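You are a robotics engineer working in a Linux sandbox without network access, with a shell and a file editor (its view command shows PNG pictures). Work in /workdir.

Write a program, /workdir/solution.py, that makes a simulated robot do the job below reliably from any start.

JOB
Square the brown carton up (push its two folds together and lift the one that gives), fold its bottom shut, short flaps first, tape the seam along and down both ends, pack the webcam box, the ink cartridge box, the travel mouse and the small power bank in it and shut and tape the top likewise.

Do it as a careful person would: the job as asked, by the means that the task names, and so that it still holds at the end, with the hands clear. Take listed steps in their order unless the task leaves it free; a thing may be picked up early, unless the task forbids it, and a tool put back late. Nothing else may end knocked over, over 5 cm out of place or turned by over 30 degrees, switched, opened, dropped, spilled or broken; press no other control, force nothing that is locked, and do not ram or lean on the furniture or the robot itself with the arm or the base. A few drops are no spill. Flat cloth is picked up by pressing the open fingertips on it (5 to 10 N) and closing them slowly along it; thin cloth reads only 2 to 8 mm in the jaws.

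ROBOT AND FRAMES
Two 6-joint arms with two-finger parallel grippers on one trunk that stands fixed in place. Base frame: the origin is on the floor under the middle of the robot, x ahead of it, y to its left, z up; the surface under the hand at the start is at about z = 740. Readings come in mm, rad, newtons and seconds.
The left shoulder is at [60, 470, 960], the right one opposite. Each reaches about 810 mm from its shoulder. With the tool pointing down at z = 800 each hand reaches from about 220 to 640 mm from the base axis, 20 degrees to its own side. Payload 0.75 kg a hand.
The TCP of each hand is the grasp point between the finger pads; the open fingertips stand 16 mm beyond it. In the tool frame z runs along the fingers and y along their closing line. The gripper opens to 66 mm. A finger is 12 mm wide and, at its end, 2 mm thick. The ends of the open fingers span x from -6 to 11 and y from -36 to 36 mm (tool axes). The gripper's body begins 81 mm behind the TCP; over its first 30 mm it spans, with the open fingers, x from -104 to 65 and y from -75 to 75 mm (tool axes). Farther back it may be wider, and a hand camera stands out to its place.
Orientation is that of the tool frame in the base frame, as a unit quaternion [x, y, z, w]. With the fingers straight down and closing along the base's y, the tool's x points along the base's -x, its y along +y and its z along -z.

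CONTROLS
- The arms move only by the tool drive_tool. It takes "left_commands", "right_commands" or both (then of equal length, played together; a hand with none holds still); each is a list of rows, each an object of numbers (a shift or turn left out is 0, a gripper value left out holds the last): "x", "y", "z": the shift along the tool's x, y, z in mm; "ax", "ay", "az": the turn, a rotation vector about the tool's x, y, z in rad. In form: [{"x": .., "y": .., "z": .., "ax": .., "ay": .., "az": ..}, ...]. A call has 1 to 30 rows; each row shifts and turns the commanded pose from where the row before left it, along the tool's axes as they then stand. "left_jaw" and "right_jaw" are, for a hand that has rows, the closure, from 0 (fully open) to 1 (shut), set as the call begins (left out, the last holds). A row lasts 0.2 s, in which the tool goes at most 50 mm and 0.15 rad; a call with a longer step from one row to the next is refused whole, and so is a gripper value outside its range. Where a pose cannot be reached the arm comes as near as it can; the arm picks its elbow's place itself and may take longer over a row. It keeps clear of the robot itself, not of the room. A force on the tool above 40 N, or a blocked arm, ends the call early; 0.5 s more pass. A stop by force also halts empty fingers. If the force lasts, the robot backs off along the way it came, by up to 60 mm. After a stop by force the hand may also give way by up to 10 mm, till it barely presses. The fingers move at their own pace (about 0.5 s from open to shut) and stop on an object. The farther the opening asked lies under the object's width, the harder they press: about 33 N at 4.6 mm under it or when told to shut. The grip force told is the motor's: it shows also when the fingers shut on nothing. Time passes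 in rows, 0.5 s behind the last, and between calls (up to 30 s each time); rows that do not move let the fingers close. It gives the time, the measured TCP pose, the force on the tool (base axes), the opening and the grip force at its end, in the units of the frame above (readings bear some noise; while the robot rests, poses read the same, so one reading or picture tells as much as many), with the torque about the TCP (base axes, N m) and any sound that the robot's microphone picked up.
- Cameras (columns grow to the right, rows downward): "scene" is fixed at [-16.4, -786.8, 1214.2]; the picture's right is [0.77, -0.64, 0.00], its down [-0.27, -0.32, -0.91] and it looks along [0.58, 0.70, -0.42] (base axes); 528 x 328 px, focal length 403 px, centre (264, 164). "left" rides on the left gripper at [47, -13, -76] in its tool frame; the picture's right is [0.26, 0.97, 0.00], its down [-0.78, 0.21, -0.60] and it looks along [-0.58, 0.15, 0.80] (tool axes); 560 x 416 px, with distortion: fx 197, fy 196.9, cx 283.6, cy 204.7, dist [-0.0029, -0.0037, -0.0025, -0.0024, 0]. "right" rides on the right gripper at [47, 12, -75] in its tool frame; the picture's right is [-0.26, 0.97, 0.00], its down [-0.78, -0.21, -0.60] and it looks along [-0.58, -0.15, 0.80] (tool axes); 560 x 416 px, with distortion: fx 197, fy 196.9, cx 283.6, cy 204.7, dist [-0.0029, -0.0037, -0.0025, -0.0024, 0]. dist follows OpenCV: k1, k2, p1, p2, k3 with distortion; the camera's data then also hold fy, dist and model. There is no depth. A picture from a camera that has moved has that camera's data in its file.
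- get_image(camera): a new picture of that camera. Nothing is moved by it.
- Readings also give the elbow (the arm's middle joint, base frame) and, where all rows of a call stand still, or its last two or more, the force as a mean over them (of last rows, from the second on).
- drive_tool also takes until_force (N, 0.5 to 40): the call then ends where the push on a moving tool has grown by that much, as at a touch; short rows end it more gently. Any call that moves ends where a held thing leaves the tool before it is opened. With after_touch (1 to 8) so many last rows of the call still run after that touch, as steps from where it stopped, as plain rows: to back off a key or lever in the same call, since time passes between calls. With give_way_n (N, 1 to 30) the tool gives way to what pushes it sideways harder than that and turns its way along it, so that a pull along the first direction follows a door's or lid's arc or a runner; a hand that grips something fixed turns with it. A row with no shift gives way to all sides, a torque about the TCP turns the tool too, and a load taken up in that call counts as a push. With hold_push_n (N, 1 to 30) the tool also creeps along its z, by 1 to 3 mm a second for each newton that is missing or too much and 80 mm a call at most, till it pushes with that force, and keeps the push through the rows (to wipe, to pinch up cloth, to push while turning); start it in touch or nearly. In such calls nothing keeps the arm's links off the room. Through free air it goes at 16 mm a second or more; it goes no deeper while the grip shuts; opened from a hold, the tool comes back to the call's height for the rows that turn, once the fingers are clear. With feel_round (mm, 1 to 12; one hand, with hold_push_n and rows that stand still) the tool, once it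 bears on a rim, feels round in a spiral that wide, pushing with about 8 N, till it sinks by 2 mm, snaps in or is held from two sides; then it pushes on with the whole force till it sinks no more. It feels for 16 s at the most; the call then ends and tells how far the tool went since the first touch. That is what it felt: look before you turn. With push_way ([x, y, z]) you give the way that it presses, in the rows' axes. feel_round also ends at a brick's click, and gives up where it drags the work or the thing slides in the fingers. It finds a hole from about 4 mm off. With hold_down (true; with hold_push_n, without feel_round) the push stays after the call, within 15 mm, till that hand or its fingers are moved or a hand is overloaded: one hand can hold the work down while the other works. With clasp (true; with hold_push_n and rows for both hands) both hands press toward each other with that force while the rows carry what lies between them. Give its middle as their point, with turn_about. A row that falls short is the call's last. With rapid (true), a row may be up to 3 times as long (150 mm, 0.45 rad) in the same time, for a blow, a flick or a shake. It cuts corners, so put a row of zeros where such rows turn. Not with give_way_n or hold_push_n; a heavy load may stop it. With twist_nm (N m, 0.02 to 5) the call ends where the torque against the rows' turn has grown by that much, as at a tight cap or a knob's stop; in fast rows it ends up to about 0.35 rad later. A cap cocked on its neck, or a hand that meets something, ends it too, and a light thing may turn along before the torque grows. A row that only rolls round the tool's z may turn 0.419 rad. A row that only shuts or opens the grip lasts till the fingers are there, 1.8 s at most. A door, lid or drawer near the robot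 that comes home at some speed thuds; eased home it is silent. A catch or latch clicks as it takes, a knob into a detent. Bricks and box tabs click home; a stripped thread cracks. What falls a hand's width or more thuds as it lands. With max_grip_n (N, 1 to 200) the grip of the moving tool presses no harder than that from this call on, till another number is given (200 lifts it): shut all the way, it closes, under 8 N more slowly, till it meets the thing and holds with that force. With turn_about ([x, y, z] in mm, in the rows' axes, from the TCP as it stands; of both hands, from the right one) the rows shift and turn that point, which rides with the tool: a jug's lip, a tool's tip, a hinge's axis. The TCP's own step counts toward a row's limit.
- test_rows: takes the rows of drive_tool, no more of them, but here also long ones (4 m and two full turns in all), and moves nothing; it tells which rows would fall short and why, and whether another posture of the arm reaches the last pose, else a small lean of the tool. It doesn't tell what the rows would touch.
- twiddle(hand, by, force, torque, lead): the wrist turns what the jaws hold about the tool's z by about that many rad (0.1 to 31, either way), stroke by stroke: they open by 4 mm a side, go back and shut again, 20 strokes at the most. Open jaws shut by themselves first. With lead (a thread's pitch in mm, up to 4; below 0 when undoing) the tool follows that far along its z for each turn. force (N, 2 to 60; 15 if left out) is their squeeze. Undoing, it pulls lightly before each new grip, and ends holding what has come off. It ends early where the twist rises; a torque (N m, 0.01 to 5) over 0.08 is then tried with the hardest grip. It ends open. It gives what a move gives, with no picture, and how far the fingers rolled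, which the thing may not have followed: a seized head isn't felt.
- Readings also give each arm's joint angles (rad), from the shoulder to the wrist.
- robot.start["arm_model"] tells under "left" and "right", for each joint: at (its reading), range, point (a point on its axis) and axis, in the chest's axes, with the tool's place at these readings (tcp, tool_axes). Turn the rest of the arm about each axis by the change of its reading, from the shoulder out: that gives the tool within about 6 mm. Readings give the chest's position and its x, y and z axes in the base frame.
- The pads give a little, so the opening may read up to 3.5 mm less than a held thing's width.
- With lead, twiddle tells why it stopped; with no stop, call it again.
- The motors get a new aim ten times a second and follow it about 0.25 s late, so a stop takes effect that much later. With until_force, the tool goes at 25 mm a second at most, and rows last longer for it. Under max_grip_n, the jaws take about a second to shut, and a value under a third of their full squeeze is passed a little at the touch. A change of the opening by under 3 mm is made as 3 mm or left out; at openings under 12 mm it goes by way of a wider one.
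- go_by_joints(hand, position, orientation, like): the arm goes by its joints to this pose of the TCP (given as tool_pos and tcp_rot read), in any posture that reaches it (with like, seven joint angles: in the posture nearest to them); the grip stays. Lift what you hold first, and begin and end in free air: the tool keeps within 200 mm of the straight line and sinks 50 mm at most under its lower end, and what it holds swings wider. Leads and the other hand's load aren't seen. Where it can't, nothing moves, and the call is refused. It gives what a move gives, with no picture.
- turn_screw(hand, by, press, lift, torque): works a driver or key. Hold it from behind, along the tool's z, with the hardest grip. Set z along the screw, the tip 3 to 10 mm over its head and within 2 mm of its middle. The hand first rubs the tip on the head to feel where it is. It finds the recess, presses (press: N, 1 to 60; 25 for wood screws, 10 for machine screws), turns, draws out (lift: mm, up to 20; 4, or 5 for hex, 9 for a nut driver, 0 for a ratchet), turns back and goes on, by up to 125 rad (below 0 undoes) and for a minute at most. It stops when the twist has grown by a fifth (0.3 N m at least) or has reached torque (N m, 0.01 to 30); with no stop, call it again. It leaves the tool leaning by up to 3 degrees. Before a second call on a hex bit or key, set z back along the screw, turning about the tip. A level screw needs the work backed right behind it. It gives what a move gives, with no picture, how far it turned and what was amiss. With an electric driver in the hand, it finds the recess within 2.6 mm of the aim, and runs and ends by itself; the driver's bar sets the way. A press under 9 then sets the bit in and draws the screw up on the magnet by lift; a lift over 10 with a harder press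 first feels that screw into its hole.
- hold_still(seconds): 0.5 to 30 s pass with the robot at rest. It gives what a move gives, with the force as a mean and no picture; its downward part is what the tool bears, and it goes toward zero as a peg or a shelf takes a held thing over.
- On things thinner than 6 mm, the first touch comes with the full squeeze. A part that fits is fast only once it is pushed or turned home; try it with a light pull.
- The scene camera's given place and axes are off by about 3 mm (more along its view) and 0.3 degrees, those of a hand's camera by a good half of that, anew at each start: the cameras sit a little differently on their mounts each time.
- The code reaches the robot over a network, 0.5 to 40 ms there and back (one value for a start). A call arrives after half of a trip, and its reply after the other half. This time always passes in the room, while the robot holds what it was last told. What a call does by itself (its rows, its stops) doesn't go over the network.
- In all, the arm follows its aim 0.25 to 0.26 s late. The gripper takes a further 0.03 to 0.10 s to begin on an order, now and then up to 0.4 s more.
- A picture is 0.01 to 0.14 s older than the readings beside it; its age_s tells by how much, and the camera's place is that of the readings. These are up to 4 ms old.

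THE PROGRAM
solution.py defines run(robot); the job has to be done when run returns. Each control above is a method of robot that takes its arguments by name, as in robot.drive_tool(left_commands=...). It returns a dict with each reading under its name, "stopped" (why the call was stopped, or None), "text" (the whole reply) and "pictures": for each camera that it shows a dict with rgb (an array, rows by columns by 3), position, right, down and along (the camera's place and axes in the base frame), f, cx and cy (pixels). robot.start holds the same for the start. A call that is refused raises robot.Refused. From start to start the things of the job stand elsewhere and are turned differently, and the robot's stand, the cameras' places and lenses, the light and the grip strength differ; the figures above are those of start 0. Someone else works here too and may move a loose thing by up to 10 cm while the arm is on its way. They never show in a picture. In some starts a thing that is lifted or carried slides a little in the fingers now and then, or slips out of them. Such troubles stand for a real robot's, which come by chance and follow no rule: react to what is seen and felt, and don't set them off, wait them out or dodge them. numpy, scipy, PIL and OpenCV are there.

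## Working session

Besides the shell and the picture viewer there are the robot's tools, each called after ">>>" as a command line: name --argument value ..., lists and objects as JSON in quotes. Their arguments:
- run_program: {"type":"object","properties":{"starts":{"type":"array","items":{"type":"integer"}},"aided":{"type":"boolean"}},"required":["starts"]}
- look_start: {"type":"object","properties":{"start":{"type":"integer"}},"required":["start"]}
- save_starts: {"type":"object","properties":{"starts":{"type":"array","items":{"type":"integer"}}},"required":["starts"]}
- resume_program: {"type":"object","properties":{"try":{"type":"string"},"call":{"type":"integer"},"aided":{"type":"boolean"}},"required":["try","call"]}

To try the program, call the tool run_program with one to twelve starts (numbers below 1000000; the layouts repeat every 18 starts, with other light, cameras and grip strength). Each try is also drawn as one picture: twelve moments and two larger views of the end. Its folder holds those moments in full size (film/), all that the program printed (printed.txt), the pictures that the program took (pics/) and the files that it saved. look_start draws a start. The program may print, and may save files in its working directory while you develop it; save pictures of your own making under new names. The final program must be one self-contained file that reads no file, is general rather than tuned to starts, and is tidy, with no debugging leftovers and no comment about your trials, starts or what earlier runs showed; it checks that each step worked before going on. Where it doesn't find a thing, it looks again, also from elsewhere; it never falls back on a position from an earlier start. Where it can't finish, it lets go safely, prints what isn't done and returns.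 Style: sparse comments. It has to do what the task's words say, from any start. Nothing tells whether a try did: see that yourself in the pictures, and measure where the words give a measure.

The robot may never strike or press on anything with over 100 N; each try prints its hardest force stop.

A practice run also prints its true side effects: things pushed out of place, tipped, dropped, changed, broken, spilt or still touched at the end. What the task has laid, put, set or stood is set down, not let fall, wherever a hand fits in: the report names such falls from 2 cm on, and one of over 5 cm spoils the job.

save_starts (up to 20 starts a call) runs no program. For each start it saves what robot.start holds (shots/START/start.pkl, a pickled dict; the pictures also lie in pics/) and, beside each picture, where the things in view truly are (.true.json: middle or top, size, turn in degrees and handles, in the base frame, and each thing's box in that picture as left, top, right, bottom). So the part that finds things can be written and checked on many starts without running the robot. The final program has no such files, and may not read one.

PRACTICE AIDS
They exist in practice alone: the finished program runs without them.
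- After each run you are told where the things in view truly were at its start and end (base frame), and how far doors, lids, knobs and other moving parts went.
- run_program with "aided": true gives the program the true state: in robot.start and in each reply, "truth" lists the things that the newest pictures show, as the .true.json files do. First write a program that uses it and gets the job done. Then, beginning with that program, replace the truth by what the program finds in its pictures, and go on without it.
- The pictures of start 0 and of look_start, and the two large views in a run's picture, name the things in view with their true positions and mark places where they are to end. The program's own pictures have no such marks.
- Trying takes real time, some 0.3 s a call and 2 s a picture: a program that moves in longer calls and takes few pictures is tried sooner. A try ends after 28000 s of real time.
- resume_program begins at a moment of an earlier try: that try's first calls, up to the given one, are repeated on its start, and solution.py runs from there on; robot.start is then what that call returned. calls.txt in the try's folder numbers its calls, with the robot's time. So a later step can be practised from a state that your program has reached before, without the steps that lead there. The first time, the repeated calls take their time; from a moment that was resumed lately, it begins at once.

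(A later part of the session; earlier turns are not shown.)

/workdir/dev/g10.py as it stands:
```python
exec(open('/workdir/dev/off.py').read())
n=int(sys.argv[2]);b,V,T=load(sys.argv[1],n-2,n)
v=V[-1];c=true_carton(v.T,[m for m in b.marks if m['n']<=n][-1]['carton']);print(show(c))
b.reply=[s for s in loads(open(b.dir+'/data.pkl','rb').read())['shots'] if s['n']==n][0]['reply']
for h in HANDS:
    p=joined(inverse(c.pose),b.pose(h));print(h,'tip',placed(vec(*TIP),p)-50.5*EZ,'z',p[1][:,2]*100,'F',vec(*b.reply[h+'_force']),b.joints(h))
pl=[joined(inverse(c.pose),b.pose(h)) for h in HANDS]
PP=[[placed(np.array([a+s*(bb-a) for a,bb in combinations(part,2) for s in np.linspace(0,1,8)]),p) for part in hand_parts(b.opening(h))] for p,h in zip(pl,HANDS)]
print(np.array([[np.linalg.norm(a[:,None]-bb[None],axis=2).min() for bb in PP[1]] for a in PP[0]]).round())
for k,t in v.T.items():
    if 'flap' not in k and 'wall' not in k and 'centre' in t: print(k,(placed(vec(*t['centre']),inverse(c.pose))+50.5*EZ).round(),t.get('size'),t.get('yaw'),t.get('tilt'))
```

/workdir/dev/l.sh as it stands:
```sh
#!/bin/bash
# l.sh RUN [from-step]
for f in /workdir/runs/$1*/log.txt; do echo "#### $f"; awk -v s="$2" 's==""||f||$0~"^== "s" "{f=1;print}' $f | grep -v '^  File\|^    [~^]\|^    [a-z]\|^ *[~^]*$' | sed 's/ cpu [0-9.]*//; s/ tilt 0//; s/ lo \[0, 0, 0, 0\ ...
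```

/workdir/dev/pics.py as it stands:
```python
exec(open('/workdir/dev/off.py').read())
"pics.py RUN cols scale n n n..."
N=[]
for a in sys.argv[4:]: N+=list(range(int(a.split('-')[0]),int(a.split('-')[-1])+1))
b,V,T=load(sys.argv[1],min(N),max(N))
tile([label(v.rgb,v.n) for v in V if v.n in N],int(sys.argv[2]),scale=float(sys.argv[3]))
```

>>> run_program --starts '[18,21,23,26,32,35]' --aided true

```text
start 18: the program ran to its end; ended at 476 s after 310 calls; force stops 0; side effects: spares carton back bottom is still touched; picture: runs/072_start18/film.png
truly, at the start (base frame, mm): brown carton middle [432.0, -211.0, 742.0], turned -89.0 degrees; webcam box middle [571.0, 36.0, 765.0], turned 45.0 degrees; brown carton inside top [387.0, -212.0, 818.0], turned -89.0 degrees; ink cartridge box middle [605.0, 148.0, 764.0], turned -34.0 degrees; travel mouse middle [428.0, -31.0, 756.0], turned 2.0 degrees; small power bank middle [442.0, 138.0, 751.0], turned -98.0 degrees; brown carton left bottom flap middle [346.0, -178.0, 748.0], turned to 0.0 degrees (shut 90.0, open 0.0); brown carton front bottom flap middle [343.0, -213.0, 742.0], turned to 0.0 degrees (shut 90.0, open 0.0); brown carton left wall middle [431.0, -176.0, 748.0], turned to 2.0 degrees (shut 90.0, open 0.0); brown carton back bottom flap middle [346.0, -363.0, 751.0], turned to 0.0 degrees (shut 90.0, open 0.0); brown carton back wall middle [435.0, -361.0, 751.0], turned to 178.0 degrees (shut 90.0, open 0.0); brown carton left top flap middle [516.0, -174.0, 748.0], turned to 0.0 degrees (shut 90.0, open 0.0); brown carton right bottom flap middle [351.0, -398.0, 744.0], turned to -0.0 degrees (shut 90.0, open 0.0); brown carton front top flap middle [521.0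, -209.0, 742.0], turned to 0.0 degrees (shut 90.0, open 0.0); brown carton right wall middle [436.0, -397.0, 744.0], turned to 2.0 degrees (shut 90.0, open 0.0); brown carton back top flap middle [524.0, -359.0, 751.0], turned to 0.0 degrees (shut 90.0, open 0.0)
truly, at the end (base frame, mm): brown carton middle [456.0, 91.0, 866.0], turned -34.0 degrees; webcam box middle [530.0, 292.0, 765.0], turned -91.0 degrees; brown carton inside top [499.0, 154.0, 911.0], turned -34.0 degrees; ink cartridge box middle [629.0, 185.0, 764.0], turned -34.0 degrees; travel mouse middle [339.0, 288.0, 756.0], turned -3.0 degrees; small power bank middle [437.0, 326.0, 751.0], turned 98.0 degrees; brown carton back bottom flap middle [526.0, 182.0, 918.0], turned to 89.4 degrees (shut 90.0, open 0.0); brown carton front bottom flap middle [468.0, 108.0, 949.0], turned to 32.9 degrees (shut 90.0, open 0.0); brown carton left bottom flap middle [440.0, 192.0, 913.0], turned to 89.6 degrees (shut 90.0, open 0.0); brown carton right bottom flap middle [564.0, 112.0, 913.0], turned to 89.7 degrees (shut 90.0, open 0.0); brown carton back wall middle [548.0, 214.0, 866.0], turned to 92.6 degrees (shut 90.0, open 0.0); brown carton right wall middle [594.0, 89.0, 866.0], turned to 87.4 degrees (shut 90.0, open 0.0); brown carton front top flap middle [455.0, 90.0, 778.0], turned to -1.3 degrees (shut 90.0, open 0.0); brown carton left top flap middle [410.0, 215.0, 782.0], turned to 0.4 degrees (shut 90.0, open 0.0); brown carton right top flap middle [594.0, 89.0, 782.0], turned to -0.0 degrees (shut 90.0, open 0.0); folded red t-shirt middle [470.0, 520.0, 771.0], turned -89.0 degrees
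truly, parts that move: brown carton left bottom flap turns from 90 (shut) to 0 (open) degrees: 0 at the start, 0 to 146 on the way, 89.6 at the end; brown carton front bottom flap turns from 90 (shut) to 0 (open) degrees: 0 at the start, -4.1 to 67.4 on the way, 32.9 at the end; brown carton left wall turns from 90 (shut) to 0 (open) degrees: 2 at the start, 2 to 135 on the way, 87.4 at the end; brown carton back bottom flap turns from 90 (shut) to 0 (open) degrees: 0 at the start, -9.6 to 89.4 on the way, 89.4 at the end; brown carton back wall turns from 90 (shut) to 0 (open) degrees: 178 at the start, 45 to 178 on the way, 92.6 at the end; brown carton left top flap turns from 90 (shut) to 0 (open) degrees: 0 at the start, 0 to 0.4 on the way, 0.4 at the end; brown carton right bottom flap turns from 90 (shut) to 0 (open) degrees: -0 at the start, -0 to 151.7 on the way, 89.7 at the end; brown carton front top flap turns from 90 (shut) to 0 (open) degrees: 0 at the start, -7.4 to 3.6 on the way, -1.3 at the end
Setback: the long flaps have not folded
Setback: the carton is not as expected
Setback: the long flaps have not folded
Setback: the long flaps have not folded

start 21: the program ran to its end; ended at 237 s after 157 calls; force stops 0; side effects: none; picture: runs/072_start21/film.png
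truly, at the start (base frame, mm): brown carton middle [443.0, -309.0, 742.0], turned -68.0 degrees; webcam box middle [380.0, -76.0, 765.0], turned 39.0 degrees; brown carton inside top [402.0, -325.0, 818.0], turned -68.0 degrees; ink cartridge box middle [496.0, 39.0, 764.0], turned 60.0 degrees; travel mouse middle [546.0, -101.0, 756.0], turned -38.0 degrees; small power bank middle [367.0, 50.0, 751.0], turned -72.0 degrees; brown carton left bottom flap middle [351.0, -308.0, 748.0], turned to 0.0 degrees (shut 90.0, open 0.0); brown carton front bottom flap middle [361.0, -342.0, 742.0], turned to 0.0 degrees (shut 90.0, open 0.0); brown carton left wall middle [430.0, -276.0, 748.0], turned to 2.0 degrees (shut 90.0, open 0.0); brown carton back bottom flap middle [416.0, -481.0, 751.0], turned to 0.0 degrees (shut 90.0, open 0.0); brown carton back wall middle [499.0, -448.0, 751.0], turned to 178.0 degrees (shut 90.0, open 0.0); brown carton right bottom flap middle [433.0, -512.0, 744.0], turned to -0.0 degrees (shut 90.0, open 0.0); brown carton left top flap middle [509.0, -245.0, 748.0], turned to 0.0 degrees (shut 90.0, open 0.0); brown carton front top flap middle [526.0, -276.0, 742.0], turned to 0.0 degrees (shut 90.0, open 0.0); brown carton right wall middle [512.0, -481.0, 744.0], turned to 2.0 degrees (shut 90.0, open 0.0); brown carton back top flap middle [581.0, -416.0, 751.0], turned to 0.0 degrees (shut 90.0, open 0.0)
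truly, at the end (base frame, mm): webcam box middle [348.0, 446.0, 765.0], turned -90.0 degrees; brown carton inside top [402.0, -325.0, 818.0], turned -68.0 degrees; ink cartridge box middle [525.0, 268.0, 764.0], turned 116.0 degrees; travel mouse middle [654.0, 271.0, 756.0], turned 50.0 degrees; small power bank middle [393.0, 314.0, 751.0], turned -65.0 degrees; folded red t-shirt middle [541.0, 424.0, 771.0], turned -86.0 degrees; folded cream t-shirt middle [538.0, 436.0, 750.0], turned -90.0 degrees; brown carton front bottom flap middle [361.0, -342.0, 742.0], turned to 0.0 degrees (shut 90.0, open 0.0); brown carton back bottom flap middle [416.0, -481.0, 751.0], turned to 0.0 degrees (shut 90.0, open 0.0); brown carton left bottom flap middle [351.0, -308.0, 748.0], turned to 0.0 degrees (shut 90.0, open 0.0); brown carton right bottom flap middle [433.0, -512.0, 744.0], turned to -0.0 degrees (shut 90.0, open 0.0); brown carton back wall middle [499.0, -448.0, 751.0], turned to 178.0 degrees (shut 90.0, open 0.0); brown carton left wall middle [430.0, -276.0, 748.0], turned to 2.0 degrees (shut 90.0, open 0.0); brown carton right wall middle [512.0, -481.0, 744.0], turned to 2.0 degrees (shut 90.0, open 0.0); brown carton left top flap middle [509.0, -245.0, 748.0], turned to 0.0 degrees (shut 90.0, open 0.0); brown carton front top flap middle [526.0, -276.0, 742.0], turned to 0.0 degrees (shut 90.0, open 0.0)
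truly, parts that move: brown carton left bottom flap turns from 90 (shut) to 0 (open) degrees: 0 at the start, 0 to 0 on the way, 0 at the end; brown carton front bottom flap turns from 90 (shut) to 0 (open) degrees: 0 at the start, 0 to 0 on the way, 0 at the end; brown carton left wall turns from 90 (shut) to 0 (open) degrees: 2 at the start, 2 to 2 on the way, 2 at the end; brown carton back bottom flap turns from 90 (shut) to 0 (open) degrees: 0 at the start, 0 to 0 on the way, 0 at the end; brown carton back wall turns from 90 (shut) to 0 (open) degrees: 178 at the start, 178 to 178 on the way, 178 at the end; brown carton right bottom flap turns from 90 (shut) to 0 (open) degrees: -0 at the start, -0 to -0 on the way, -0 at the end; brown carton left top flap turns from 90 (shut) to 0 (open) degrees: 0 at the start, 0 to 0 on the way, 0 at the end; brown carton front top flap turns from 90 (shut) to 0 (open) degrees: 0 at the start, 0 to 0 on the way, 0 at the end
Setback: a pose is out of reach
Setback: a pose is out of reach
Setback: a pose is out of reach
Setback: a pose is out of reach

start 23: the program ran to its end; ended at 507 s after 328 calls; force stops 0; side effects: none; picture: runs/072_start23/film.png
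truly, at the start (base frame, mm): brown carton middle [429.0, -121.0, 742.0], turned -125.0 degrees; webcam box middle [457.0, 139.0, 765.0], turned -104.0 degrees; brown carton inside top [392.0, -95.0, 818.0], turned -125.0 degrees; ink cartridge box middle [392.0, 235.0, 764.0], turned -160.0 degrees; travel mouse middle [282.0, 93.0, 756.0], turned 174.0 degrees; small power bank middle [296.0, 213.0, 751.0], turned -91.0 degrees; brown carton back bottom flap middle [270.0, -192.0, 751.0], turned to 0.0 degrees (shut 90.0, open 0.0); brown carton front bottom flap middle [356.0, -70.0, 742.0], turned to 0.0 degrees (shut 90.0, open 0.0); brown carton back wall middle [342.0, -243.0, 751.0], turned to 178.0 degrees (shut 90.0, open 0.0); brown carton left bottom flap middle [380.0, -43.0, 748.0], turned to 0.0 degrees (shut 90.0, open 0.0); brown carton right bottom flap middle [253.0, -223.0, 744.0], turned to -0.0 degrees (shut 90.0, open 0.0); brown carton left wall middle [449.0, -92.0, 748.0], turned to 2.0 degrees (shut 90.0, open 0.0); brown carton back top flap middle [415.0, -295.0, 751.0], turned to 0.0 degrees (shut 90.0, open 0.0); brown carton front top flap middle [501.0, -172.0, 742.0], turned to 0.0 degrees (shut 90.0, open 0.0); brown carton left top flap middle [518.0, -141.0, 748.0], turned to 0.0 degrees (shut 90.0, open 0.0); leaflet middle [695.0, -103.0, 873.0], turned -104.0 degrees
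truly, at the end (base frame, mm): brown carton middle [320.0, -3.0, 866.0], turned -16.0 degrees; webcam box middle [436.0, 393.0, 765.0], turned 90.0 degrees; brown carton inside top [341.0, 71.0, 911.0], turned -16.0 degrees; ink cartridge box middle [431.0, 281.0, 764.0], turned 165.0 degrees; small power bank middle [561.0, 251.0, 751.0], turned -115.0 degrees; brown carton left bottom flap middle [272.0, 89.0, 912.0], turned to 92.4 degrees (shut 90.0, open 0.0); brown carton front bottom flap middle [323.0, 8.0, 954.0], turned to 17.0 degrees (shut 90.0, open 0.0); brown carton back bottom flap middle [362.0, 122.0, 949.0], turned to 34.7 degrees (shut 90.0, open 0.0); brown carton right bottom flap middle [415.0, 52.0, 912.0], turned to 92.1 degrees (shut 90.0, open 0.0); brown carton left wall middle [236.0, 101.0, 866.0], turned to 87.4 degrees (shut 90.0, open 0.0); brown carton front top flap middle [320.0, -3.0, 778.0], turned to 0.1 degrees (shut 90.0, open 0.0); brown carton right wall middle [452.0, 40.0, 866.0], turned to 87.4 degrees (shut 90.0, open 0.0); brown carton back wall middle [368.0, 143.0, 866.0], turned to 92.6 degrees (shut 90.0, open 0.0); brown carton right top flap middle [452.0, 40.0, 782.0], turned to -0.0 degrees (shut 90.0, open 0.0); brown carton left top flap middle [236.0, 100.0, 782.0], turned to 0.2 degrees (shut 90.0, open 0.0); brown carton back top flap middle [368.0, 142.0, 778.0], turned to 1.2 degrees (shut 90.0, open 0.0)
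truly, parts that move: brown carton back bottom flap turns from 90 (shut) to 0 (open) degrees: 0 at the start, -11.6 to 65.2 on the way, 34.7 at the end; brown carton front bottom flap turns from 90 (shut) to 0 (open) degrees: 0 at the start, -6.2 to 36.4 on the way, 17 at the end; brown carton back wall turns from 90 (shut) to 0 (open) degrees: 178 at the start, 45 to 178 on the way, 92.6 at the end; brown carton left bottom flap turns from 90 (shut) to 0 (open) degrees: 0 at the start, 0 to 153.4 on the way, 92.4 at the end; brown carton right bottom flap turns from 90 (shut) to 0 (open) degrees: -0 at the start, -0 to 153 on the way, 92.1 at the end; brown carton left wall turns from 90 (shut) to 0 (open) degrees: 2 at the start, 2 to 135 on the way, 87.4 at the end; brown carton back top flap turns from 90 (shut) to 0 (open) degrees: 0 at the start, -0.2 to 13.9 on the way, 1.2 at the end; brown carton front top flap turns from 90 (shut) to 0 (open) degrees: 0 at the start, -12.5 to 3.2 on the way, 0.1 at the end
Setback: stopped in row 6 (left hand): the held thing left the tool; the commanded pose is now the measured one
Setback: stopped in row 5 (left hand): the held thing left the tool; the commanded pose is now the measured one
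Setback: the short flaps do not stay down
Setback: the short flaps do not stay down

start 26: the program ran to its end; ended at 394 s after 258 calls; force stops 0; side effects: none; picture: runs/072_start26/film.png
truly, at the start (base frame, mm): brown carton middle [434.0, -68.0, 742.0], turned -61.0 degrees; webcam box middle [614.0, 366.0, 765.0], turned -97.0 degrees; brown carton inside top [395.0, -90.0, 818.0], turned -61.0 degrees; ink cartridge box middle [332.0, 173.0, 764.0], turned 7.0 degrees; travel mouse middle [474.0, 183.0, 756.0], turned -59.0 degrees; small power bank middle [583.0, 162.0, 751.0], turned -104.0 degrees; brown carton left bottom flap middle [343.0, -79.0, 748.0], turned to 0.0 degrees (shut 90.0, open 0.0); brown carton front bottom flap middle [356.0, -112.0, 742.0], turned to 0.0 degrees (shut 90.0, open 0.0); brown carton left wall middle [417.0, -38.0, 748.0], turned to 2.0 degrees (shut 90.0, open 0.0); brown carton back bottom flap middle [429.0, -243.0, 751.0], turned to 0.0 degrees (shut 90.0, open 0.0); brown carton left top flap middle [491.0, 4.0, 748.0], turned to 0.0 degrees (shut 90.0, open 0.0); brown carton back wall middle [507.0, -199.0, 751.0], turned to 178.0 degrees (shut 90.0, open 0.0); brown carton right bottom flap middle [450.0, -271.0, 744.0], turned to -0.0 degrees (shut 90.0, open 0.0); brown carton front top flap middle [512.0, -25.0, 742.0], turned to 0.0 degrees (shut 90.0, open 0.0); brown carton right wall middle [524.0, -230.0, 744.0], turned to 2.0 degrees (shut 90.0, open 0.0); brown carton back top flap middle [584.0, -156.0, 751.0], turned to 0.0 degrees (shut 90.0, open 0.0)
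truly, at the end (base frame, mm): brown carton middle [453.0, -79.0, 866.0], turned -33.0 degrees; webcam box middle [614.0, 366.0, 765.0], turned -97.0 degrees; brown carton inside top [495.0, -15.0, 911.0], turned -33.0 degrees; ink cartridge box middle [332.0, 321.0, 764.0], turned -83.0 degrees; travel mouse middle [432.0, 302.0, 756.0], turned -179.0 degrees; small power bank middle [561.0, 254.0, 751.0], turned -39.0 degrees; brown carton front bottom flap middle [468.0, -56.0, 943.0], turned to 46.7 degrees (shut 90.0, open 0.0); brown carton left bottom flap middle [435.0, 23.0, 914.0], turned to 89.3 degrees (shut 90.0, open 0.0); brown carton back bottom flap middle [543.0, 47.0, 955.0], turned to -1.3 degrees (shut 90.0, open 0.0); brown carton right bottom flap middle [560.0, -56.0, 913.0], turned to 90.9 degrees (shut 90.0, open 0.0); brown carton left wall middle [405.0, 45.0, 866.0], turned to 87.4 degrees (shut 90.0, open 0.0); brown carton right wall middle [591.0, -78.0, 866.0], turned to 87.4 degrees (shut 90.0, open 0.0); brown carton back wall middle [543.0, 46.0, 866.0], turned to 92.6 degrees (shut 90.0, open 0.0); brown carton front top flap middle [455.0, -76.0, 778.0], turned to 5.0 degrees (shut 90.0, open 0.0); brown carton left top flap middle [405.0, 45.0, 781.0], turned to -0.0 degrees (shut 90.0, open 0.0); brown carton right top flap middle [590.0, -77.0, 781.0], turned to 1.4 degrees (shut 90.0, open 0.0)
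truly, parts that move: brown carton left bottom flap turns from 90 (shut) to 0 (open) degrees: 0 at the start, 0 to 150.7 on the way, 89.3 at the end; brown carton front bottom flap turns from 90 (shut) to 0 (open) degrees: 0 at the start, -5 to 84.8 on the way, 46.7 at the end; brown carton left wall turns from 90 (shut) to 0 (open) degrees: 2 at the start, 2 to 135 on the way, 87.4 at the end; brown carton back bottom flap turns from 90 (shut) to 0 (open) degrees: 0 at the start, -11.6 to 14.7 on the way, -1.3 at the end; brown carton left top flap turns from 90 (shut) to 0 (open) degrees: 0 at the start, 0 to 0 on the way, -0 at the end; brown carton back wall turns from 90 (shut) to 0 (open) degrees: 178 at the start, 45 to 178 on the way, 92.6 at the end; brown carton right bottom flap turns from 90 (shut) to 0 (open) degrees: -0 at the start, -0 to 137.2 on the way, 90.9 at the end; brown carton front top flap turns from 90 (shut) to 0 (open) degrees: 0 at the start, -9.6 to 14.6 on the way, 5 at the end
Setback: stopped in row 3 (left hand): the arm was blocked (hand on something outside); the commanded pose is now the measured one
Setback: stopped in row 4 (left hand): the arm was blocked (hand on something outside); the commanded pose is now the measured one
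Setback: stopped in row 3 (left hand): the arm was blocked; the commanded pose is now the measured one
Setback: a pose was out of reach

start 32: the program ran to its end; ended at 399 s after 262 calls; force stops 0; side effects: none; picture: runs/072_start32/film.png
truly, at the start (base frame, mm): brown carton middle [303.0, -128.0, 742.0], turned -91.0 degrees; webcam box middle [599.0, 16.0, 765.0], turned 41.0 degrees; brown carton inside top [259.0, -127.0, 818.0], turned -91.0 degrees; ink cartridge box middle [499.0, 141.0, 764.0], turned 29.0 degrees; travel mouse middle [437.0, 48.0, 756.0], turned -103.0 degrees; small power bank middle [274.0, 110.0, 751.0], turned -91.0 degrees; brown carton front top flap middle [392.0, -130.0, 742.0], turned to 0.0 degrees (shut 90.0, open 0.0); brown carton back top flap middle [389.0, -279.0, 751.0], turned to 0.0 degrees (shut 90.0, open 0.0); brown carton left top flap middle [389.0, -94.0, 748.0], turned to 0.0 degrees (shut 90.0, open 0.0); brown carton back wall middle [300.0, -278.0, 751.0], turned to 178.0 degrees (shut 90.0, open 0.0); brown carton left wall middle [304.0, -93.0, 748.0], turned to 2.0 degrees (shut 90.0, open 0.0); brown carton front bottom flap middle [215.0, -126.0, 742.0], turned to 0.0 degrees (shut 90.0, open 0.0); brown carton back bottom flap middle [211.0, -276.0, 751.0], turned to 0.0 degrees (shut 90.0, open 0.0); brown carton left bottom flap middle [219.0, -91.0, 748.0], turned to 0.0 degrees (shut 90.0, open 0.0); leaflet middle [768.0, -265.0, 873.0], turned -92.0 degrees; blue tape gun middle [432.0, -560.0, 769.0], turned 34.0 degrees
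truly, at the end (base frame, mm): brown carton middle [450.0, -160.0, 866.0], turned -10.0 degrees; webcam box middle [569.0, 158.0, 765.0], turned -65.0 degrees; brown carton inside top [464.0, -85.0, 911.0], turned -10.0 degrees; ink cartridge box middle [428.0, 275.0, 764.0], turned -2.0 degrees; travel mouse middle [312.0, 336.0, 756.0], turned -24.0 degrees; small power bank middle [533.0, 303.0, 751.0], turned 90.0 degrees; brown carton right bottom flap middle [541.0, -98.0, 923.0], turned to 74.9 degrees (shut 90.0, open 0.0); brown carton left bottom flap middle [361.0, -66.0, 951.0], turned to 6.6 degrees (shut 90.0, open 0.0); brown carton front bottom flap middle [450.0, -161.0, 955.0], turned to -0.5 degrees (shut 90.0, open 0.0); brown carton back bottom flap middle [485.0, -10.0, 955.0], turned to -1.4 degrees (shut 90.0, open 0.0); brown carton right wall middle [577.0, -106.0, 866.0], turned to 87.3 degrees (shut 90.0, open 0.0); brown carton left wall middle [357.0, -65.0, 866.0], turned to 87.3 degrees (shut 90.0, open 0.0); brown carton back wall middle [484.0, -11.0, 866.0], turned to 92.7 degrees (shut 90.0, open 0.0); brown carton right top flap middle [577.0, -106.0, 782.0], turned to -0.0 degrees (shut 90.0, open 0.0); brown carton front top flap middle [450.0, -160.0, 778.0], turned to 0.9 degrees (shut 90.0, open 0.0); brown carton back top flap middle [484.0, -11.0, 778.0], turned to 0.5 degrees (shut 90.0, open 0.0)
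truly, parts that move: brown carton front top flap turns from 90 (shut) to 0 (open) degrees: 0 at the start, -0.9 to 2.1 on the way, 0.9 at the end; brown carton back top flap turns from 90 (shut) to 0 (open) degrees: 0 at the start, 0 to 3.5 on the way, 0.5 at the end; brown carton left top flap turns from 90 (shut) to 0 (open) degrees: 0 at the start, 0 to 0 on the way, 0 at the end; brown carton back wall turns from 90 (shut) to 0 (open) degrees: 178 at the start, 45 to 178 on the way, 92.7 at the end; brown carton left wall turns from 90 (shut) to 0 (open) degrees: 2 at the start, 2 to 135 on the way, 87.3 at the end; brown carton front bottom flap turns from 90 (shut) to 0 (open) degrees: 0 at the start, -0.6 to 0.1 on the way, -0.5 at the end; brown carton back bottom flap turns from 90 (shut) to 0 (open) degrees: 0 at the start, -9.9 to 0 on the way, -1.4 at the end; brown carton left bottom flap turns from 90 (shut) to 0 (open) degrees: 0 at the start, 0 to 19.3 on the way, 6.6 at the end
Setback: a pose was out of reach
Setback: a pose was out of reach
Setback: a pose was out of reach
Setback: a pose was out of reach

start 35: the program ran to its end; ended at 367 s after 240 calls; force stops 0; side effects: none; picture: runs/072_start35/film.png
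truly, at the start (base frame, mm): webcam box middle [330.0, 61.0, 765.0], turned -174.0 degrees; brown carton inside top [386.0, -166.0, 818.0], turned -78.0 degrees; ink cartridge box middle [507.0, 255.0, 764.0], turned 125.0 degrees; travel mouse middle [452.0, 78.0, 756.0], turned -115.0 degrees; small power bank middle [588.0, 127.0, 751.0], turned 7.0 degrees; brown carton front bottom flap middle [343.0, -175.0, 742.0], turned to 0.0 degrees (shut 90.0, open 0.0); brown carton left bottom flap middle [339.0, -140.0, 748.0], turned to 0.0 degrees (shut 90.0, open 0.0); brown carton left wall middle [422.0, -122.0, 748.0], turned to 2.0 degrees (shut 90.0, open 0.0); brown carton back bottom flap middle [374.0, -321.0, 751.0], turned to 0.0 degrees (shut 90.0, open 0.0); brown carton back wall middle [461.0, -303.0, 751.0], turned to 178.0 degrees (shut 90.0, open 0.0); folded red t-shirt middle [470.0, 570.0, 771.0], turned -89.0 degrees; folded cream t-shirt middle [473.0, 574.0, 750.0], turned -91.0 degrees; brown carton left top flap middle [505.0, -104.0, 748.0], turned to 0.0 degrees (shut 90.0, open 0.0); brown carton front top flap middle [517.0, -138.0, 742.0], turned to 0.0 degrees (shut 90.0, open 0.0); brown carton back top flap middle [548.0, -284.0, 751.0], turned to 0.0 degrees (shut 90.0, open 0.0); leaflet middle [768.0, -104.0, 873.0], turned -94.0 degrees
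truly, at the end (base frame, mm): brown carton middle [504.0, 40.0, 866.0], turned -36.0 degrees; webcam box middle [494.0, 397.0, 765.0], turned 90.0 degrees; brown carton inside top [549.0, 102.0, 911.0], turned -36.0 degrees; ink cartridge box middle [510.0, 258.0, 764.0], turned 133.0 degrees; travel mouse middle [380.0, 350.0, 756.0], turned 2.0 degrees; small power bank middle [587.0, 345.0, 751.0], turned -89.0 degrees; brown carton front bottom flap middle [507.0, 45.0, 955.0], turned to 9.3 degrees (shut 90.0, open 0.0); brown carton left bottom flap middle [490.0, 143.0, 915.0], turned to 87.9 degrees (shut 90.0, open 0.0); brown carton left wall middle [460.0, 167.0, 866.0], turned to 87.9 degrees (shut 90.0, open 0.0); brown carton back bottom flap middle [597.0, 160.0, 955.0], turned to 3.0 degrees (shut 90.0, open 0.0); brown carton right bottom flap middle [612.0, 58.0, 920.0], turned to 79.1 degrees (shut 90.0, open 0.0); brown carton back wall middle [598.0, 161.0, 866.0], turned to 92.1 degrees (shut 90.0, open 0.0); brown carton left top flap middle [460.0, 167.0, 782.0], turned to -0.0 degrees (shut 90.0, open 0.0); brown carton right wall middle [641.0, 35.0, 866.0], turned to 87.9 degrees (shut 90.0, open 0.0); brown carton front top flap middle [503.0, 39.0, 778.0], turned to -1.1 degrees (shut 90.0, open 0.0); brown carton back top flap middle [597.0, 160.0, 778.0], turned to 2.7 degrees (shut 90.0, open 0.0)
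truly, parts that move: brown carton front bottom flap turns from 90 (shut) to 0 (open) degrees: 0 at the start, -3.3 to 22.8 on the way, 9.3 at the end; brown carton left bottom flap turns from 90 (shut) to 0 (open) degrees: 0 at the start, 0 to 149.3 on the way, 87.9 at the end; brown carton left wall turns from 90 (shut) to 0 (open) degrees: 2 at the start, 2 to 135 on the way, 87.9 at the end; brown carton back bottom flap turns from 90 (shut) to 0 (open) degrees: 0 at the start, -11.7 to 15.3 on the way, 3 at the end; brown carton back wall turns from 90 (shut) to 0 (open) degrees: 178 at the start, 45 to 178 on the way, 92.1 at the end; brown carton left top flap turns from 90 (shut) to 0 (open) degrees: 0 at the start, 0 to 0 on the way, -0 at the end; brown carton front top flap turns from 90 (shut) to 0 (open) degrees: 0 at the start, -2.9 to 2.9 on the way, -1.1 at the end; brown carton back top flap turns from 90 (shut) to 0 (open) degrees: 0 at the start, 0 to 10 on the way, 2.7 at the end
Setback: stopped in row 3 (left hand): the arm was blocked (hand on something outside); the commanded pose is now the measured one
Setback: stopped in row 3 (left hand): the arm was blocked (hand on something outside); the commanded pose is now the measured one
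Setback: stopped in row 3 (left hand): the arm was blocked; the commanded pose is now the measured one
Setback: stopped in row 3 (left hand): the arm was blocked (hand on something outside); the commanded pose is now the measured one
```

```bash
cd /workdir; for f in runs/072*/log.txt; do echo "## $f"; grep '^==\|SETBACK\|BAD\|!!\|FAILED\|DONE\|GAVE\|^end' $f | grep -v "heard: snap" | sed 's/ call / /; s/ clock / /; s/ real.*//' | awk '/^==/{printf "%s %s %s; ",$2,$3,$4;next}{printf "\n%s\n",$0}' | cut -c1-230 | grep -v '^$'; done
```

```text
## runs/072_start18/log.txt
survey 0 0.0; clear 29 29.1; square 103 180.2; stand 145 244.8; close 162 268.3; 
  199 326s SETBACK the long flaps have not folded @ shut:1688 close:1409 close_empty:1375 straddle:1356
        BAD err [-1.3  5.8  0. ] -0.5 true [417.2   3.5 866.5] yaw -29.6 tilt 0 sh 93 up [88, 89, 49, 26] lo [0, 0, 2, -1]
        BAD err [-39.  -61.7   0. ] 0.7 true [455.   71.  866.5] yaw -30.8 tilt 0 sh 92 up [88, 89, 49, 22] lo [0, 0, 0, -1]
  227 365s SETBACK the carton is not as expected @ shut:1688 close:1409 close_empty:1375 straddle:1354 see_flaps:1823 see_flaps:925 locate:1821 locate:914
        BAD err [-2.8  6.6  0.1] 0.3 true [455.   71.  866.4] yaw -30.8 tilt 0 sh 92 up [88, 89, 49, 22] lo [0, 0, 2, -1]
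  255 404s SETBACK the long flaps have not folded @ shut:1688 close:1409 close_empty:1375 straddle:1356
  284 444s SETBACK the long flaps have not folded @ shut:1688 close:1409 close_empty:1375 straddle:1356
   !! 307 475.8  ['right hand out of reach, approached as far as the arm can: row 3 (row 3: the arm is stretched; short']
  307 476s SETBACK a pose was out of reach @ shut:1688 close:1409 close_empty:1374 fold_long_flaps:1341
end 310 475.8
## runs/072_start21/log.txt
survey 0 0.0; clear 29 29.5; square 137 230.2; 
  137 230s SETBACK a pose is out of reach @ square_up:1216 watch:902 travel:898 travel:337 swing:318
  142 234s SETBACK a pose is out of reach @ square_up:1216 watch:902 travel:898 travel:337 swing:318
  146 235s SETBACK a pose is out of reach @ square_up:1216 watch:902 travel:898 travel:337 swing:318
  150 236s SETBACK a pose is out of reach @ square_up:1216 watch:902 travel:898 travel:337 swing:318
  154 237s SETBACK a pose is out of reach @ square_up:1216 watch:902 travel:898 travel:337 swing:318
end 157 237.3
## runs/072_start23/log.txt
survey 0 0.0; clear 29 29.1; 
   !! 43 76.1 stopped in row 6 (left hand): the held thing left the tool; the commanded pose is now the  []
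  43 76s SETBACK stopped in row 6 (left hand): the held thing left the tool; the commanded pose i @ clear_table:1084 park:1074 pick:1034
   !! 117 186.0 stopped in row 5 (left hand): the held thing left the tool; the commanded pose is now the  []
  117 186s SETBACK stopped in row 5 (left hand): the held thing left the tool; the commanded pose i @ clear_table:1084 park:1074 pick:1034
square 146 226.8; stand 188 290.2; close 206 315.5; 
        BAD err [-8.7  1.3  0.1] 0.9 true [335.  -41.  866.4] yaw -21.5 tilt 0 sh 92 up [86, 14, -2, -1] lo [0, 0, 0, 0]
        BAD err [-2.5 -2.5  0.1] 0.8 true [304.5 -15.  866.4] yaw -18.9 tilt 0 sh 89 up [92, 90, -1, -1] lo [0, 0, 1, 0]
  250 392s SETBACK the short flaps do not stay down @ shut:1688 close:1409 close_empty:1371
        BAD err [-2.2 -2.5  0. ] 0.9 true [304.5 -15.  866.5] yaw -18.9 tilt 0 sh 89 up [92, 90, -1, -1] lo [0, 0, 1, 0]
        BAD err [-3.5 -2.2  0. ] 0.4 true [305.  -12.2 866.5] yaw -18.5 tilt 0 sh 90 up [92, 92, -1, -1] lo [0, 0, 2, 0]
        BAD err [-2.9 -1.7  0.1] 0.1 true [305.4 -11.4 866.4] yaw -18.3 tilt 0 sh 91 up [92, 92, -1, -1] lo [0, 0, 1, 0]
        BAD err [-3.1 -1.   0. ] -0.3 true [307.  -10.5 866.5] yaw -18.5 tilt 0 sh 91 up [92, 92, -1, -1] lo [0, 0, 1, 0]
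  296 468s SETBACK the short flaps do not stay down @ shut:1688 close:1409 close_empty:1371
  325 504s SETBACK the long flaps have not folded @ shut:1688 close:1409 close_empty:1375 straddle:1356
end 328 503.9
## runs/072_start26/log.txt
survey 0 0.0; clear 29 30.0; square 92 158.3; 
        BAD err [-4.   7.4 -0.7] -0.4 true [392.5 -88.  818.5] yaw -89.2 tilt 0 sh 88 up [0, 0, 0, 0] lo [0, 0, 0, 0]
stand 143 233.9; close 162 259.8; 
   !! 186 302.7 stopped in row 3 (left hand): the arm was blocked (hand on something outside); the command []
  186 303s SETBACK stopped in row 3 (left hand): the arm was blocked (hand on something outside); t @ shut:1688 close:1409 close_empty:1373 fold_long_flaps:1341
   !! 203 325.8 stopped in row 4 (left hand): the arm was blocked (hand on something outside); the command []
  203 326s SETBACK stopped in row 4 (left hand): the arm was blocked (hand on something outside); t @ shut:1688 close:1409 close_empty:1373 fold_long_flaps:1341
   !! 219 347.6 stopped in row 3 (left hand): the arm was blocked; the commanded pose is now the measured  []
  219 348s SETBACK stopped in row 3 (left hand): the arm was blocked; the commanded pose is now the @ shut:1688 close:1409 close_empty:1373 fold_long_flaps:1341
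   !! 246 384.9  ['left hand out of reach, approached as far as the arm can: row 6 (row 6: the arm is stretched; short ']
  246 385s SETBACK a pose was out of reach @ shut:1688 close:1409 close_empty:1375 straddle:1350
        BAD err [24.9 68.   0. ] -0.5 true [498.  -16.5 866.5] yaw -33.4 tilt 0 sh 93 up [89, 91, -1, 47] lo [0, 1, -1, 5]
  255 393s SETBACK the carton is not as expected @ shut:1685 see_upper_end:1397 see_shear:1822 see_shear:918 locate:1821 locate:914
end 258 392.6
## runs/072_start32/log.txt
survey 0 0.0; clear 29 29.1; square 117 196.3; stand 159 259.0; close 176 282.6; 
        BAD err [-4.6  1.   0.1] -0.3 true [427.5 -74.1 866.4] yaw -13.5 tilt 0 sh 95 up [6, 39, -2, 0] lo [0, 0, 2, -1]
   !! 211 343.8  ['right hand out of reach, approached as far as the arm can: row 2 (row 2: the arm is stretched; short']
  211 344s SETBACK a pose was out of reach @ shut:1688 close:1409 close_empty:1368 fold_short_flaps:1321 settle:304
   !! 216 346.6  ['right hand out of reach, approached as far as the arm can: row 2 (row 2: the arm is stretched; short']
   !! 223 357.8  ['right hand out of reach, approached as far as the arm can: row 2 (row 2: the arm is stretched; short']
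  223 358s SETBACK a pose was out of reach @ shut:1688 close:1409 close_empty:1368 fold_short_flaps:1321 settle:304
   !! 228 360.5  ['right hand out of reach, approached as far as the arm can: row 1 (row 1: the arm is stretched; short']
   !! 235 371.6  ['right hand out of reach, approached as far as the arm can: row 2 (row 2: the arm is stretched; short']
  235 372s SETBACK a pose was out of reach @ shut:1688 close:1409 close_empty:1368 fold_short_flaps:1321 settle:304
   !! 240 374.1  ['right hand out of reach, approached as far as the arm can: row 1 (row 1: the arm is stretched; short']
   !! 247 385.5  ['right hand out of reach, approached as far as the arm can: row 2 (row 2: the arm is stretched; short']
  247 386s SETBACK a pose was out of reach @ shut:1688 close:1409 close_empty:1368 fold_short_flaps:1321 settle:304
   !! 252 388.4  ['right hand out of reach, approached as far as the arm can: row 2 (row 2: the arm is stretched; short']
   !! 259 399.3  ['right hand out of reach, approached as far as the arm can: row 2 (row 2: the arm is stretched; short']
  259 399s SETBACK a pose was out of reach @ shut:1688 close:1409 close_empty:1368 fold_short_flaps:1321 settle:304
end 262 399.3
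## runs/072_start35/log.txt
survey 0 0.0; clear 29 29.1; square 95 163.2; 
        BAD err [-0.9  8.3 -0.7] -0.0 true [ 391.6 -102.9  818.5] yaw -88.3 tilt 0 sh 88 up [0, 0, 0, 0] lo [0, 0, 0, 0]
stand 137 226.3; close 155 250.9; 
   !! 180 293.1 stopped in row 3 (left hand): the arm was blocked (hand on something outside); the command []
  180 293s SETBACK stopped in row 3 (left hand): the arm was blocked (hand on something outside); t @ shut:1688 close:1409 close_empty:1373 fold_long_flaps:1341
   !! 196 314.7 stopped in row 3 (left hand): the arm was blocked (hand on something outside); the command []
  196 315s SETBACK stopped in row 3 (left hand): the arm was blocked (hand on something outside); t @ shut:1688 close:1409 close_empty:1373 fold_long_flaps:1341
   !! 212 335.8 stopped in row 3 (left hand): the arm was blocked; the commanded pose is now the measured  []
  212 336s SETBACK stopped in row 3 (left hand): the arm was blocked; the commanded pose is now the @ shut:1688 close:1409 close_empty:1373 fold_long_flaps:1341
   !! 228 357.3 stopped in row 3 (left hand): the arm was blocked (hand on something outside); the command []
  228 357s SETBACK stopped in row 3 (left hand): the arm was blocked (hand on something outside); t @ shut:1688 close:1409 close_empty:1373 fold_long_flaps:1341
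  237 364s SETBACK a pose is out of reach @ shut:1688 close:1409 close_empty:1372 travel:898 travel:337 swing:318
end 240 364.4
```

```bash
cd /workdir; for s in 18 26 32 35; do dev/l.sh 072_start$s stand | grep -v '^ true\|^$' | head -13 | cut -c1-190; done
```

```text
#### /workdir/runs/072_start18/log.txt
== stand call 145 clock 244.8 real 385
 149 248s locate q 0.51 [403.2 -76.1 818.4] yaw -88.9 sh 85 up [0,0,0,0]  err [1.7 7.4] 0.6
 162 268s locate q 0.10 [387.8 -52.9 866.5] yaw -21.7 sh 96 up [0,0,0,0]  err [0.8 5.5] 0.9
== close call 162 clock 268.3 real 417
 166 271s shear q 0.52 [387.4 -53.4 866.5] yaw -22.2 sh 96 up [0,0,0,0]  err [0.4 5. ] 0.4 sh 98 [ 0. -0. -1. 0.]
 166 271s flaps q 0.52 [387.2 -52.9 866.5] yaw -22.0 sh 96 up [1,-1,-1,-1]  err [0.2 5.5] 0.6 sh 98 [ 0. -0. -1. 0.]
 180 297s shear q 0.49 [387.9 -49. 866.5] yaw -24.5 sh 93 up [90,90,-1,-1]  err [2.5 5. ] 0.4 sh 93 [89. 92. -1. -1.]
 180 297s flaps q 0.51 [387.9 -49. 866.5] yaw -24.5 sh 93 up [91,95,-1,-1]  err [2.5 5. ] 0.4 sh 93 [89. 92. -1. -1.]
 199 326s flaps q 0.62 [418.9 7.8 866.5] yaw -29.7 sh 90 up [90,90,49,28]  err [1.7 4.4] -0.1 sh 93 [88. 89. 49. 26.]
 199 326s SETBACK the long flaps have not folded @ shut:1688 close:1409 close_empty:1375 straddle:1356
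 208 336s shear q 0.53 [416.1 8.5 866.5] yaw -29.6 sh 90 up [90,90,49,28]  err [-1.2 5. ] 0.0 sh 93 [88. 89. 49. 26.]
 208 336s flaps q 0.50 [416. 9.3 866.5] yaw -30.1 sh 90 up [13,91,50,27]
#### /workdir/runs/072_start26/log.txt
== stand call 143 clock 233.9 real 340
 147 237s locate q 0.45 [388.8 -80.4 817.8] yaw -89.8 sh 81 up [0,0,0,0]  err [-3.7 7.6] -0.6
 162 260s locate q 0.12 [414.3 -66.5 866.5] yaw -23.4 sh 96 up [0,0,0,0]  err [-5.6 -0.6] -0.4
== close call 162 clock 259.8 real 375
 166 263s shear q 0.47 [414.6 -66.9 866.5] yaw -23.4 sh 96 up [0,0,0,0]  err [-5.3 -0.9] -0.4 sh 99 [ 0. -0. -1. 0.]
 166 263s flaps q 0.47 [414.4 -66.6 866.5] yaw -23.5 sh 96 up [-1,-3,1,0]  err [-5.6 -0.7] -0.5 sh 99 [ 0. -0. -1. 0.]
 180 289s shear q 0.45 [414.3 -64.8 866.5] yaw -24.3 sh 90 up [90,90,1,0]  err [-5.6 -1.9] -1.3 sh 93 [89. 80. -1. -1.]
 180 289s flaps q 0.48 [414.5 -64.5 866.5] yaw -24.3 sh 90 up [88,81,-3,-1]  err [-5.4 -1.5] -1.2 sh 93 [89. 80. -1. -1.]
 !! 186 302.7 stopped in row 3 (left hand): the arm was blocked (hand on something outside); the command []
 186 303s SETBACK stopped in row 3 (left hand): the arm was blocked (hand on something outside); t @ shut:1688 close:1409 close_empty:1373 fold_long_flaps:1341
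 195 310s shear q 0.47 [450.2 -27.7 866.5] yaw -28.8 sh 90 up [88,81,-3,-1]  err [-3. -3.2] -0.8 sh 92 [89. 80. 1. 10.]
 195 310s flaps q 0.53 [449.2 -26.4 866.5] yaw -28.9 sh 90 up [86,81,4,11]  err [-4. -2.] -0.8 sh 92 [89. 80. 1. 10.]
#### /workdir/runs/072_start32/log.txt
== stand call 159 clock 259.0 real 391
 163 262s locate q 0.59 [384.2 -71.1 818.7] yaw -87.0 sh 88 up [0,0,0,0]  err [ 2.2 -2.7] -0.4
 176 283s locate q 0.11 [384.9 -54.4 866.5] yaw -20.6 sh 96 up [0,0,0,0]  err [ 1.7 -0.5] -0.4
== close call 176 clock 282.6 real 424
 180 285s shear q 0.51 [385.5 -55. 866.5] yaw -20.3 sh 96 up [0,0,0,0]  err [ 2.3 -1.1] -0.1 sh 98 [ 0. -0. -0. 0.]
 180 285s flaps q 0.51 [384.9 -54.1 866.5] yaw -20.8 sh 96 up [0,-1,1,-1]  err [ 1.7 -0.2] -0.6 sh 98 [ 0. -0. -0. 0.]
 194 310s shear q 0.35 [422.9 -73.2 866.5] yaw -13.8 sh 87 up [90,90,1,-1]
 BAD err [-4.6 1. 0.1] -0.3 true [427.5 -74.1 866.4] yaw -13.5 sh 95 up [6,39,-2,0] lo [0,0,2,-1]
 194 310s flaps q 0.37 [423.4 -73.2 866.5] yaw -14.5 sh 87 up [11,39,1,-1]  err [-4.1 1. ] -1.0 sh 95 [ 6. 39. -2. -0.]
 208 336s shear q 0.44 [468.6 -86.8 866.5] yaw -10.7 sh 93 up [90,90,1,-1]  err [ 1.7 -1.3] -0.3 sh 93 [ 7. 75. -1. -0.]
 208 336s flaps q 0.53 [469.4 -88.1 866.5] yaw -10.7 sh 93 up [4,76,-1,1]  err [ 2.4 -2.7] -0.3 sh 93 [ 7. 75. -1. -0.]
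 !! 211 343.8 ['right hand out of reach,approached as far as the arm can: row 2 (row 2: the arm is stretched; short']
#### /workdir/runs/072_start35/log.txt
== stand call 137 clock 226.3 real 335
 141 229s locate q 0.51 [391.5 -95.1 817.8] yaw -89.0 sh 81 up [0,0,0,0]  err [-0.2 7.7] -0.7
 155 251s locate q 0.13 [399.8 -59.3 866.5] yaw -22.0 sh 96 up [0,0,0,0]  err [-0.1 1.1] -0.3
== close call 155 clock 250.9 real 368
 159 254s shear q 0.50 [400.4 -60.1 866.5] yaw -22.1 sh 96 up [0,0,0,0]  err [0.4 0.3] -0.4 sh 97 [ 0. -0. -1. 0.]
 159 254s flaps q 0.49 [399.9 -59.5 866.5] yaw -21.7 sh 96 up [-1,-1,-1,-1]  err [-0.1 0.9] -0.1 sh 97 [ 0. -0. -1. 0.]
 173 279s shear q 0.51 [405.9 -59.4 866.5] yaw -22.9 sh 93 up [90,90,-1,-1]  err [ 2.2 -1. ] -0.1 sh 93 [88. 79. -1. -1.]
 173 279s flaps q 0.53 [405.9 -59.4 866.5] yaw -22.9 sh 93 up [92,83,-1,-1]  err [ 2.2 -1. ] -0.1 sh 93 [88. 79. -1. -1.]
 !! 180 293.1 stopped in row 3 (left hand): the arm was blocked (hand on something outside); the command []
 180 293s SETBACK stopped in row 3 (left hand): the arm was blocked (hand on something outside); t @ shut:1688 close:1409 close_empty:1373 fold_long_flaps:1341
 189 300s shear q 0.39 [447.3 -11.5 866.5] yaw -29.4 sh 90 up [92,83,-1,-1]  err [ 1.4 -2.6] -0.2 sh 92 [88. 79. 2. 6.]
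 189 300s flaps q 0.52 [446. -11.1 866.5] yaw -29.6 sh 90 up [88,81,-1,7]  err [ 0.1 -2.2] -0.4 sh 92 [88. 79. 2. 6.]
```

```bash
cd /workdir; export OMP_NUM_THREADS=1 OPENBLAS_NUM_THREADS=1; python dev/g10.py 072_start35 183 | head -9; python dev/g10.py 072_start26 189 | head -9; python dev/pics.py 072_start35 3 0.9 181-183; cp v/a.png v/b.png; python dev/pics.py 072_start26 3 0.9 187-189; python -c "
import cv2,numpy as np;cv2.imwrite('v/a.png',np.vstack([cv2.imread('v/b.png'),cv2.imread('v/a.png')]))"
```

```text
[438.  -30.6 866.4] yaw -32.7 tilt 0 sh 91 up [88, 79, 9, 15] lo [0, 0, 2, -1]
left tip [18.  77.6 44.6] z [ 41.9 -38.7 -82.2] F [ 2.4  2.7 -0.4] [38.1 35.4 60.5 25.6 57.7 39.8]
right tip [  3.5 -70.   41.3] z [ -3.4  56.6 -82.3] F [2.8 2.9 2.3] [ 42.4  10.7 100.2  19.2  37.3  60. ]
[[141. 142. 158. 192. 224. 202.]
 [140. 141. 137. 175. 207. 182.]
 [139. 162. 105. 158. 178. 152.]
 [146. 161. 124. 163. 216. 170.]
 [245. 257. 215. 273. 277. 263.]
 [171. 190. 139. 185. 223. 186.]]
[446.8 -47.1 866.5] yaw -31.1 tilt 0 sh 91 up [89, 81, 5, 26] lo [0, 0, 0, -3]
left tip [ 8.7 73.7 41.8] z [ 38.5 -41.5 -82.4] F [-1.5  3.9 -0.5] [39.5 38.6 55.6 22.9 59.8 43.4]
right tip [ -5.  -61.5  42.2] z [ -0.4  57.  -82.2] F [-1.8 -3.6  1.3] [ 43.4  10.6 100.4  15.   34.7  62.1]
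[[129. 131. 150. 182. 219. 193.]
 [128. 129. 128. 164. 201. 173.]
 [128. 152.  94. 145. 171. 142.]
 [138. 153. 117. 153. 212. 161.]
 [233. 244. 204. 260. 266. 252.]
 [160. 180. 129. 174. 217. 176.]]
```

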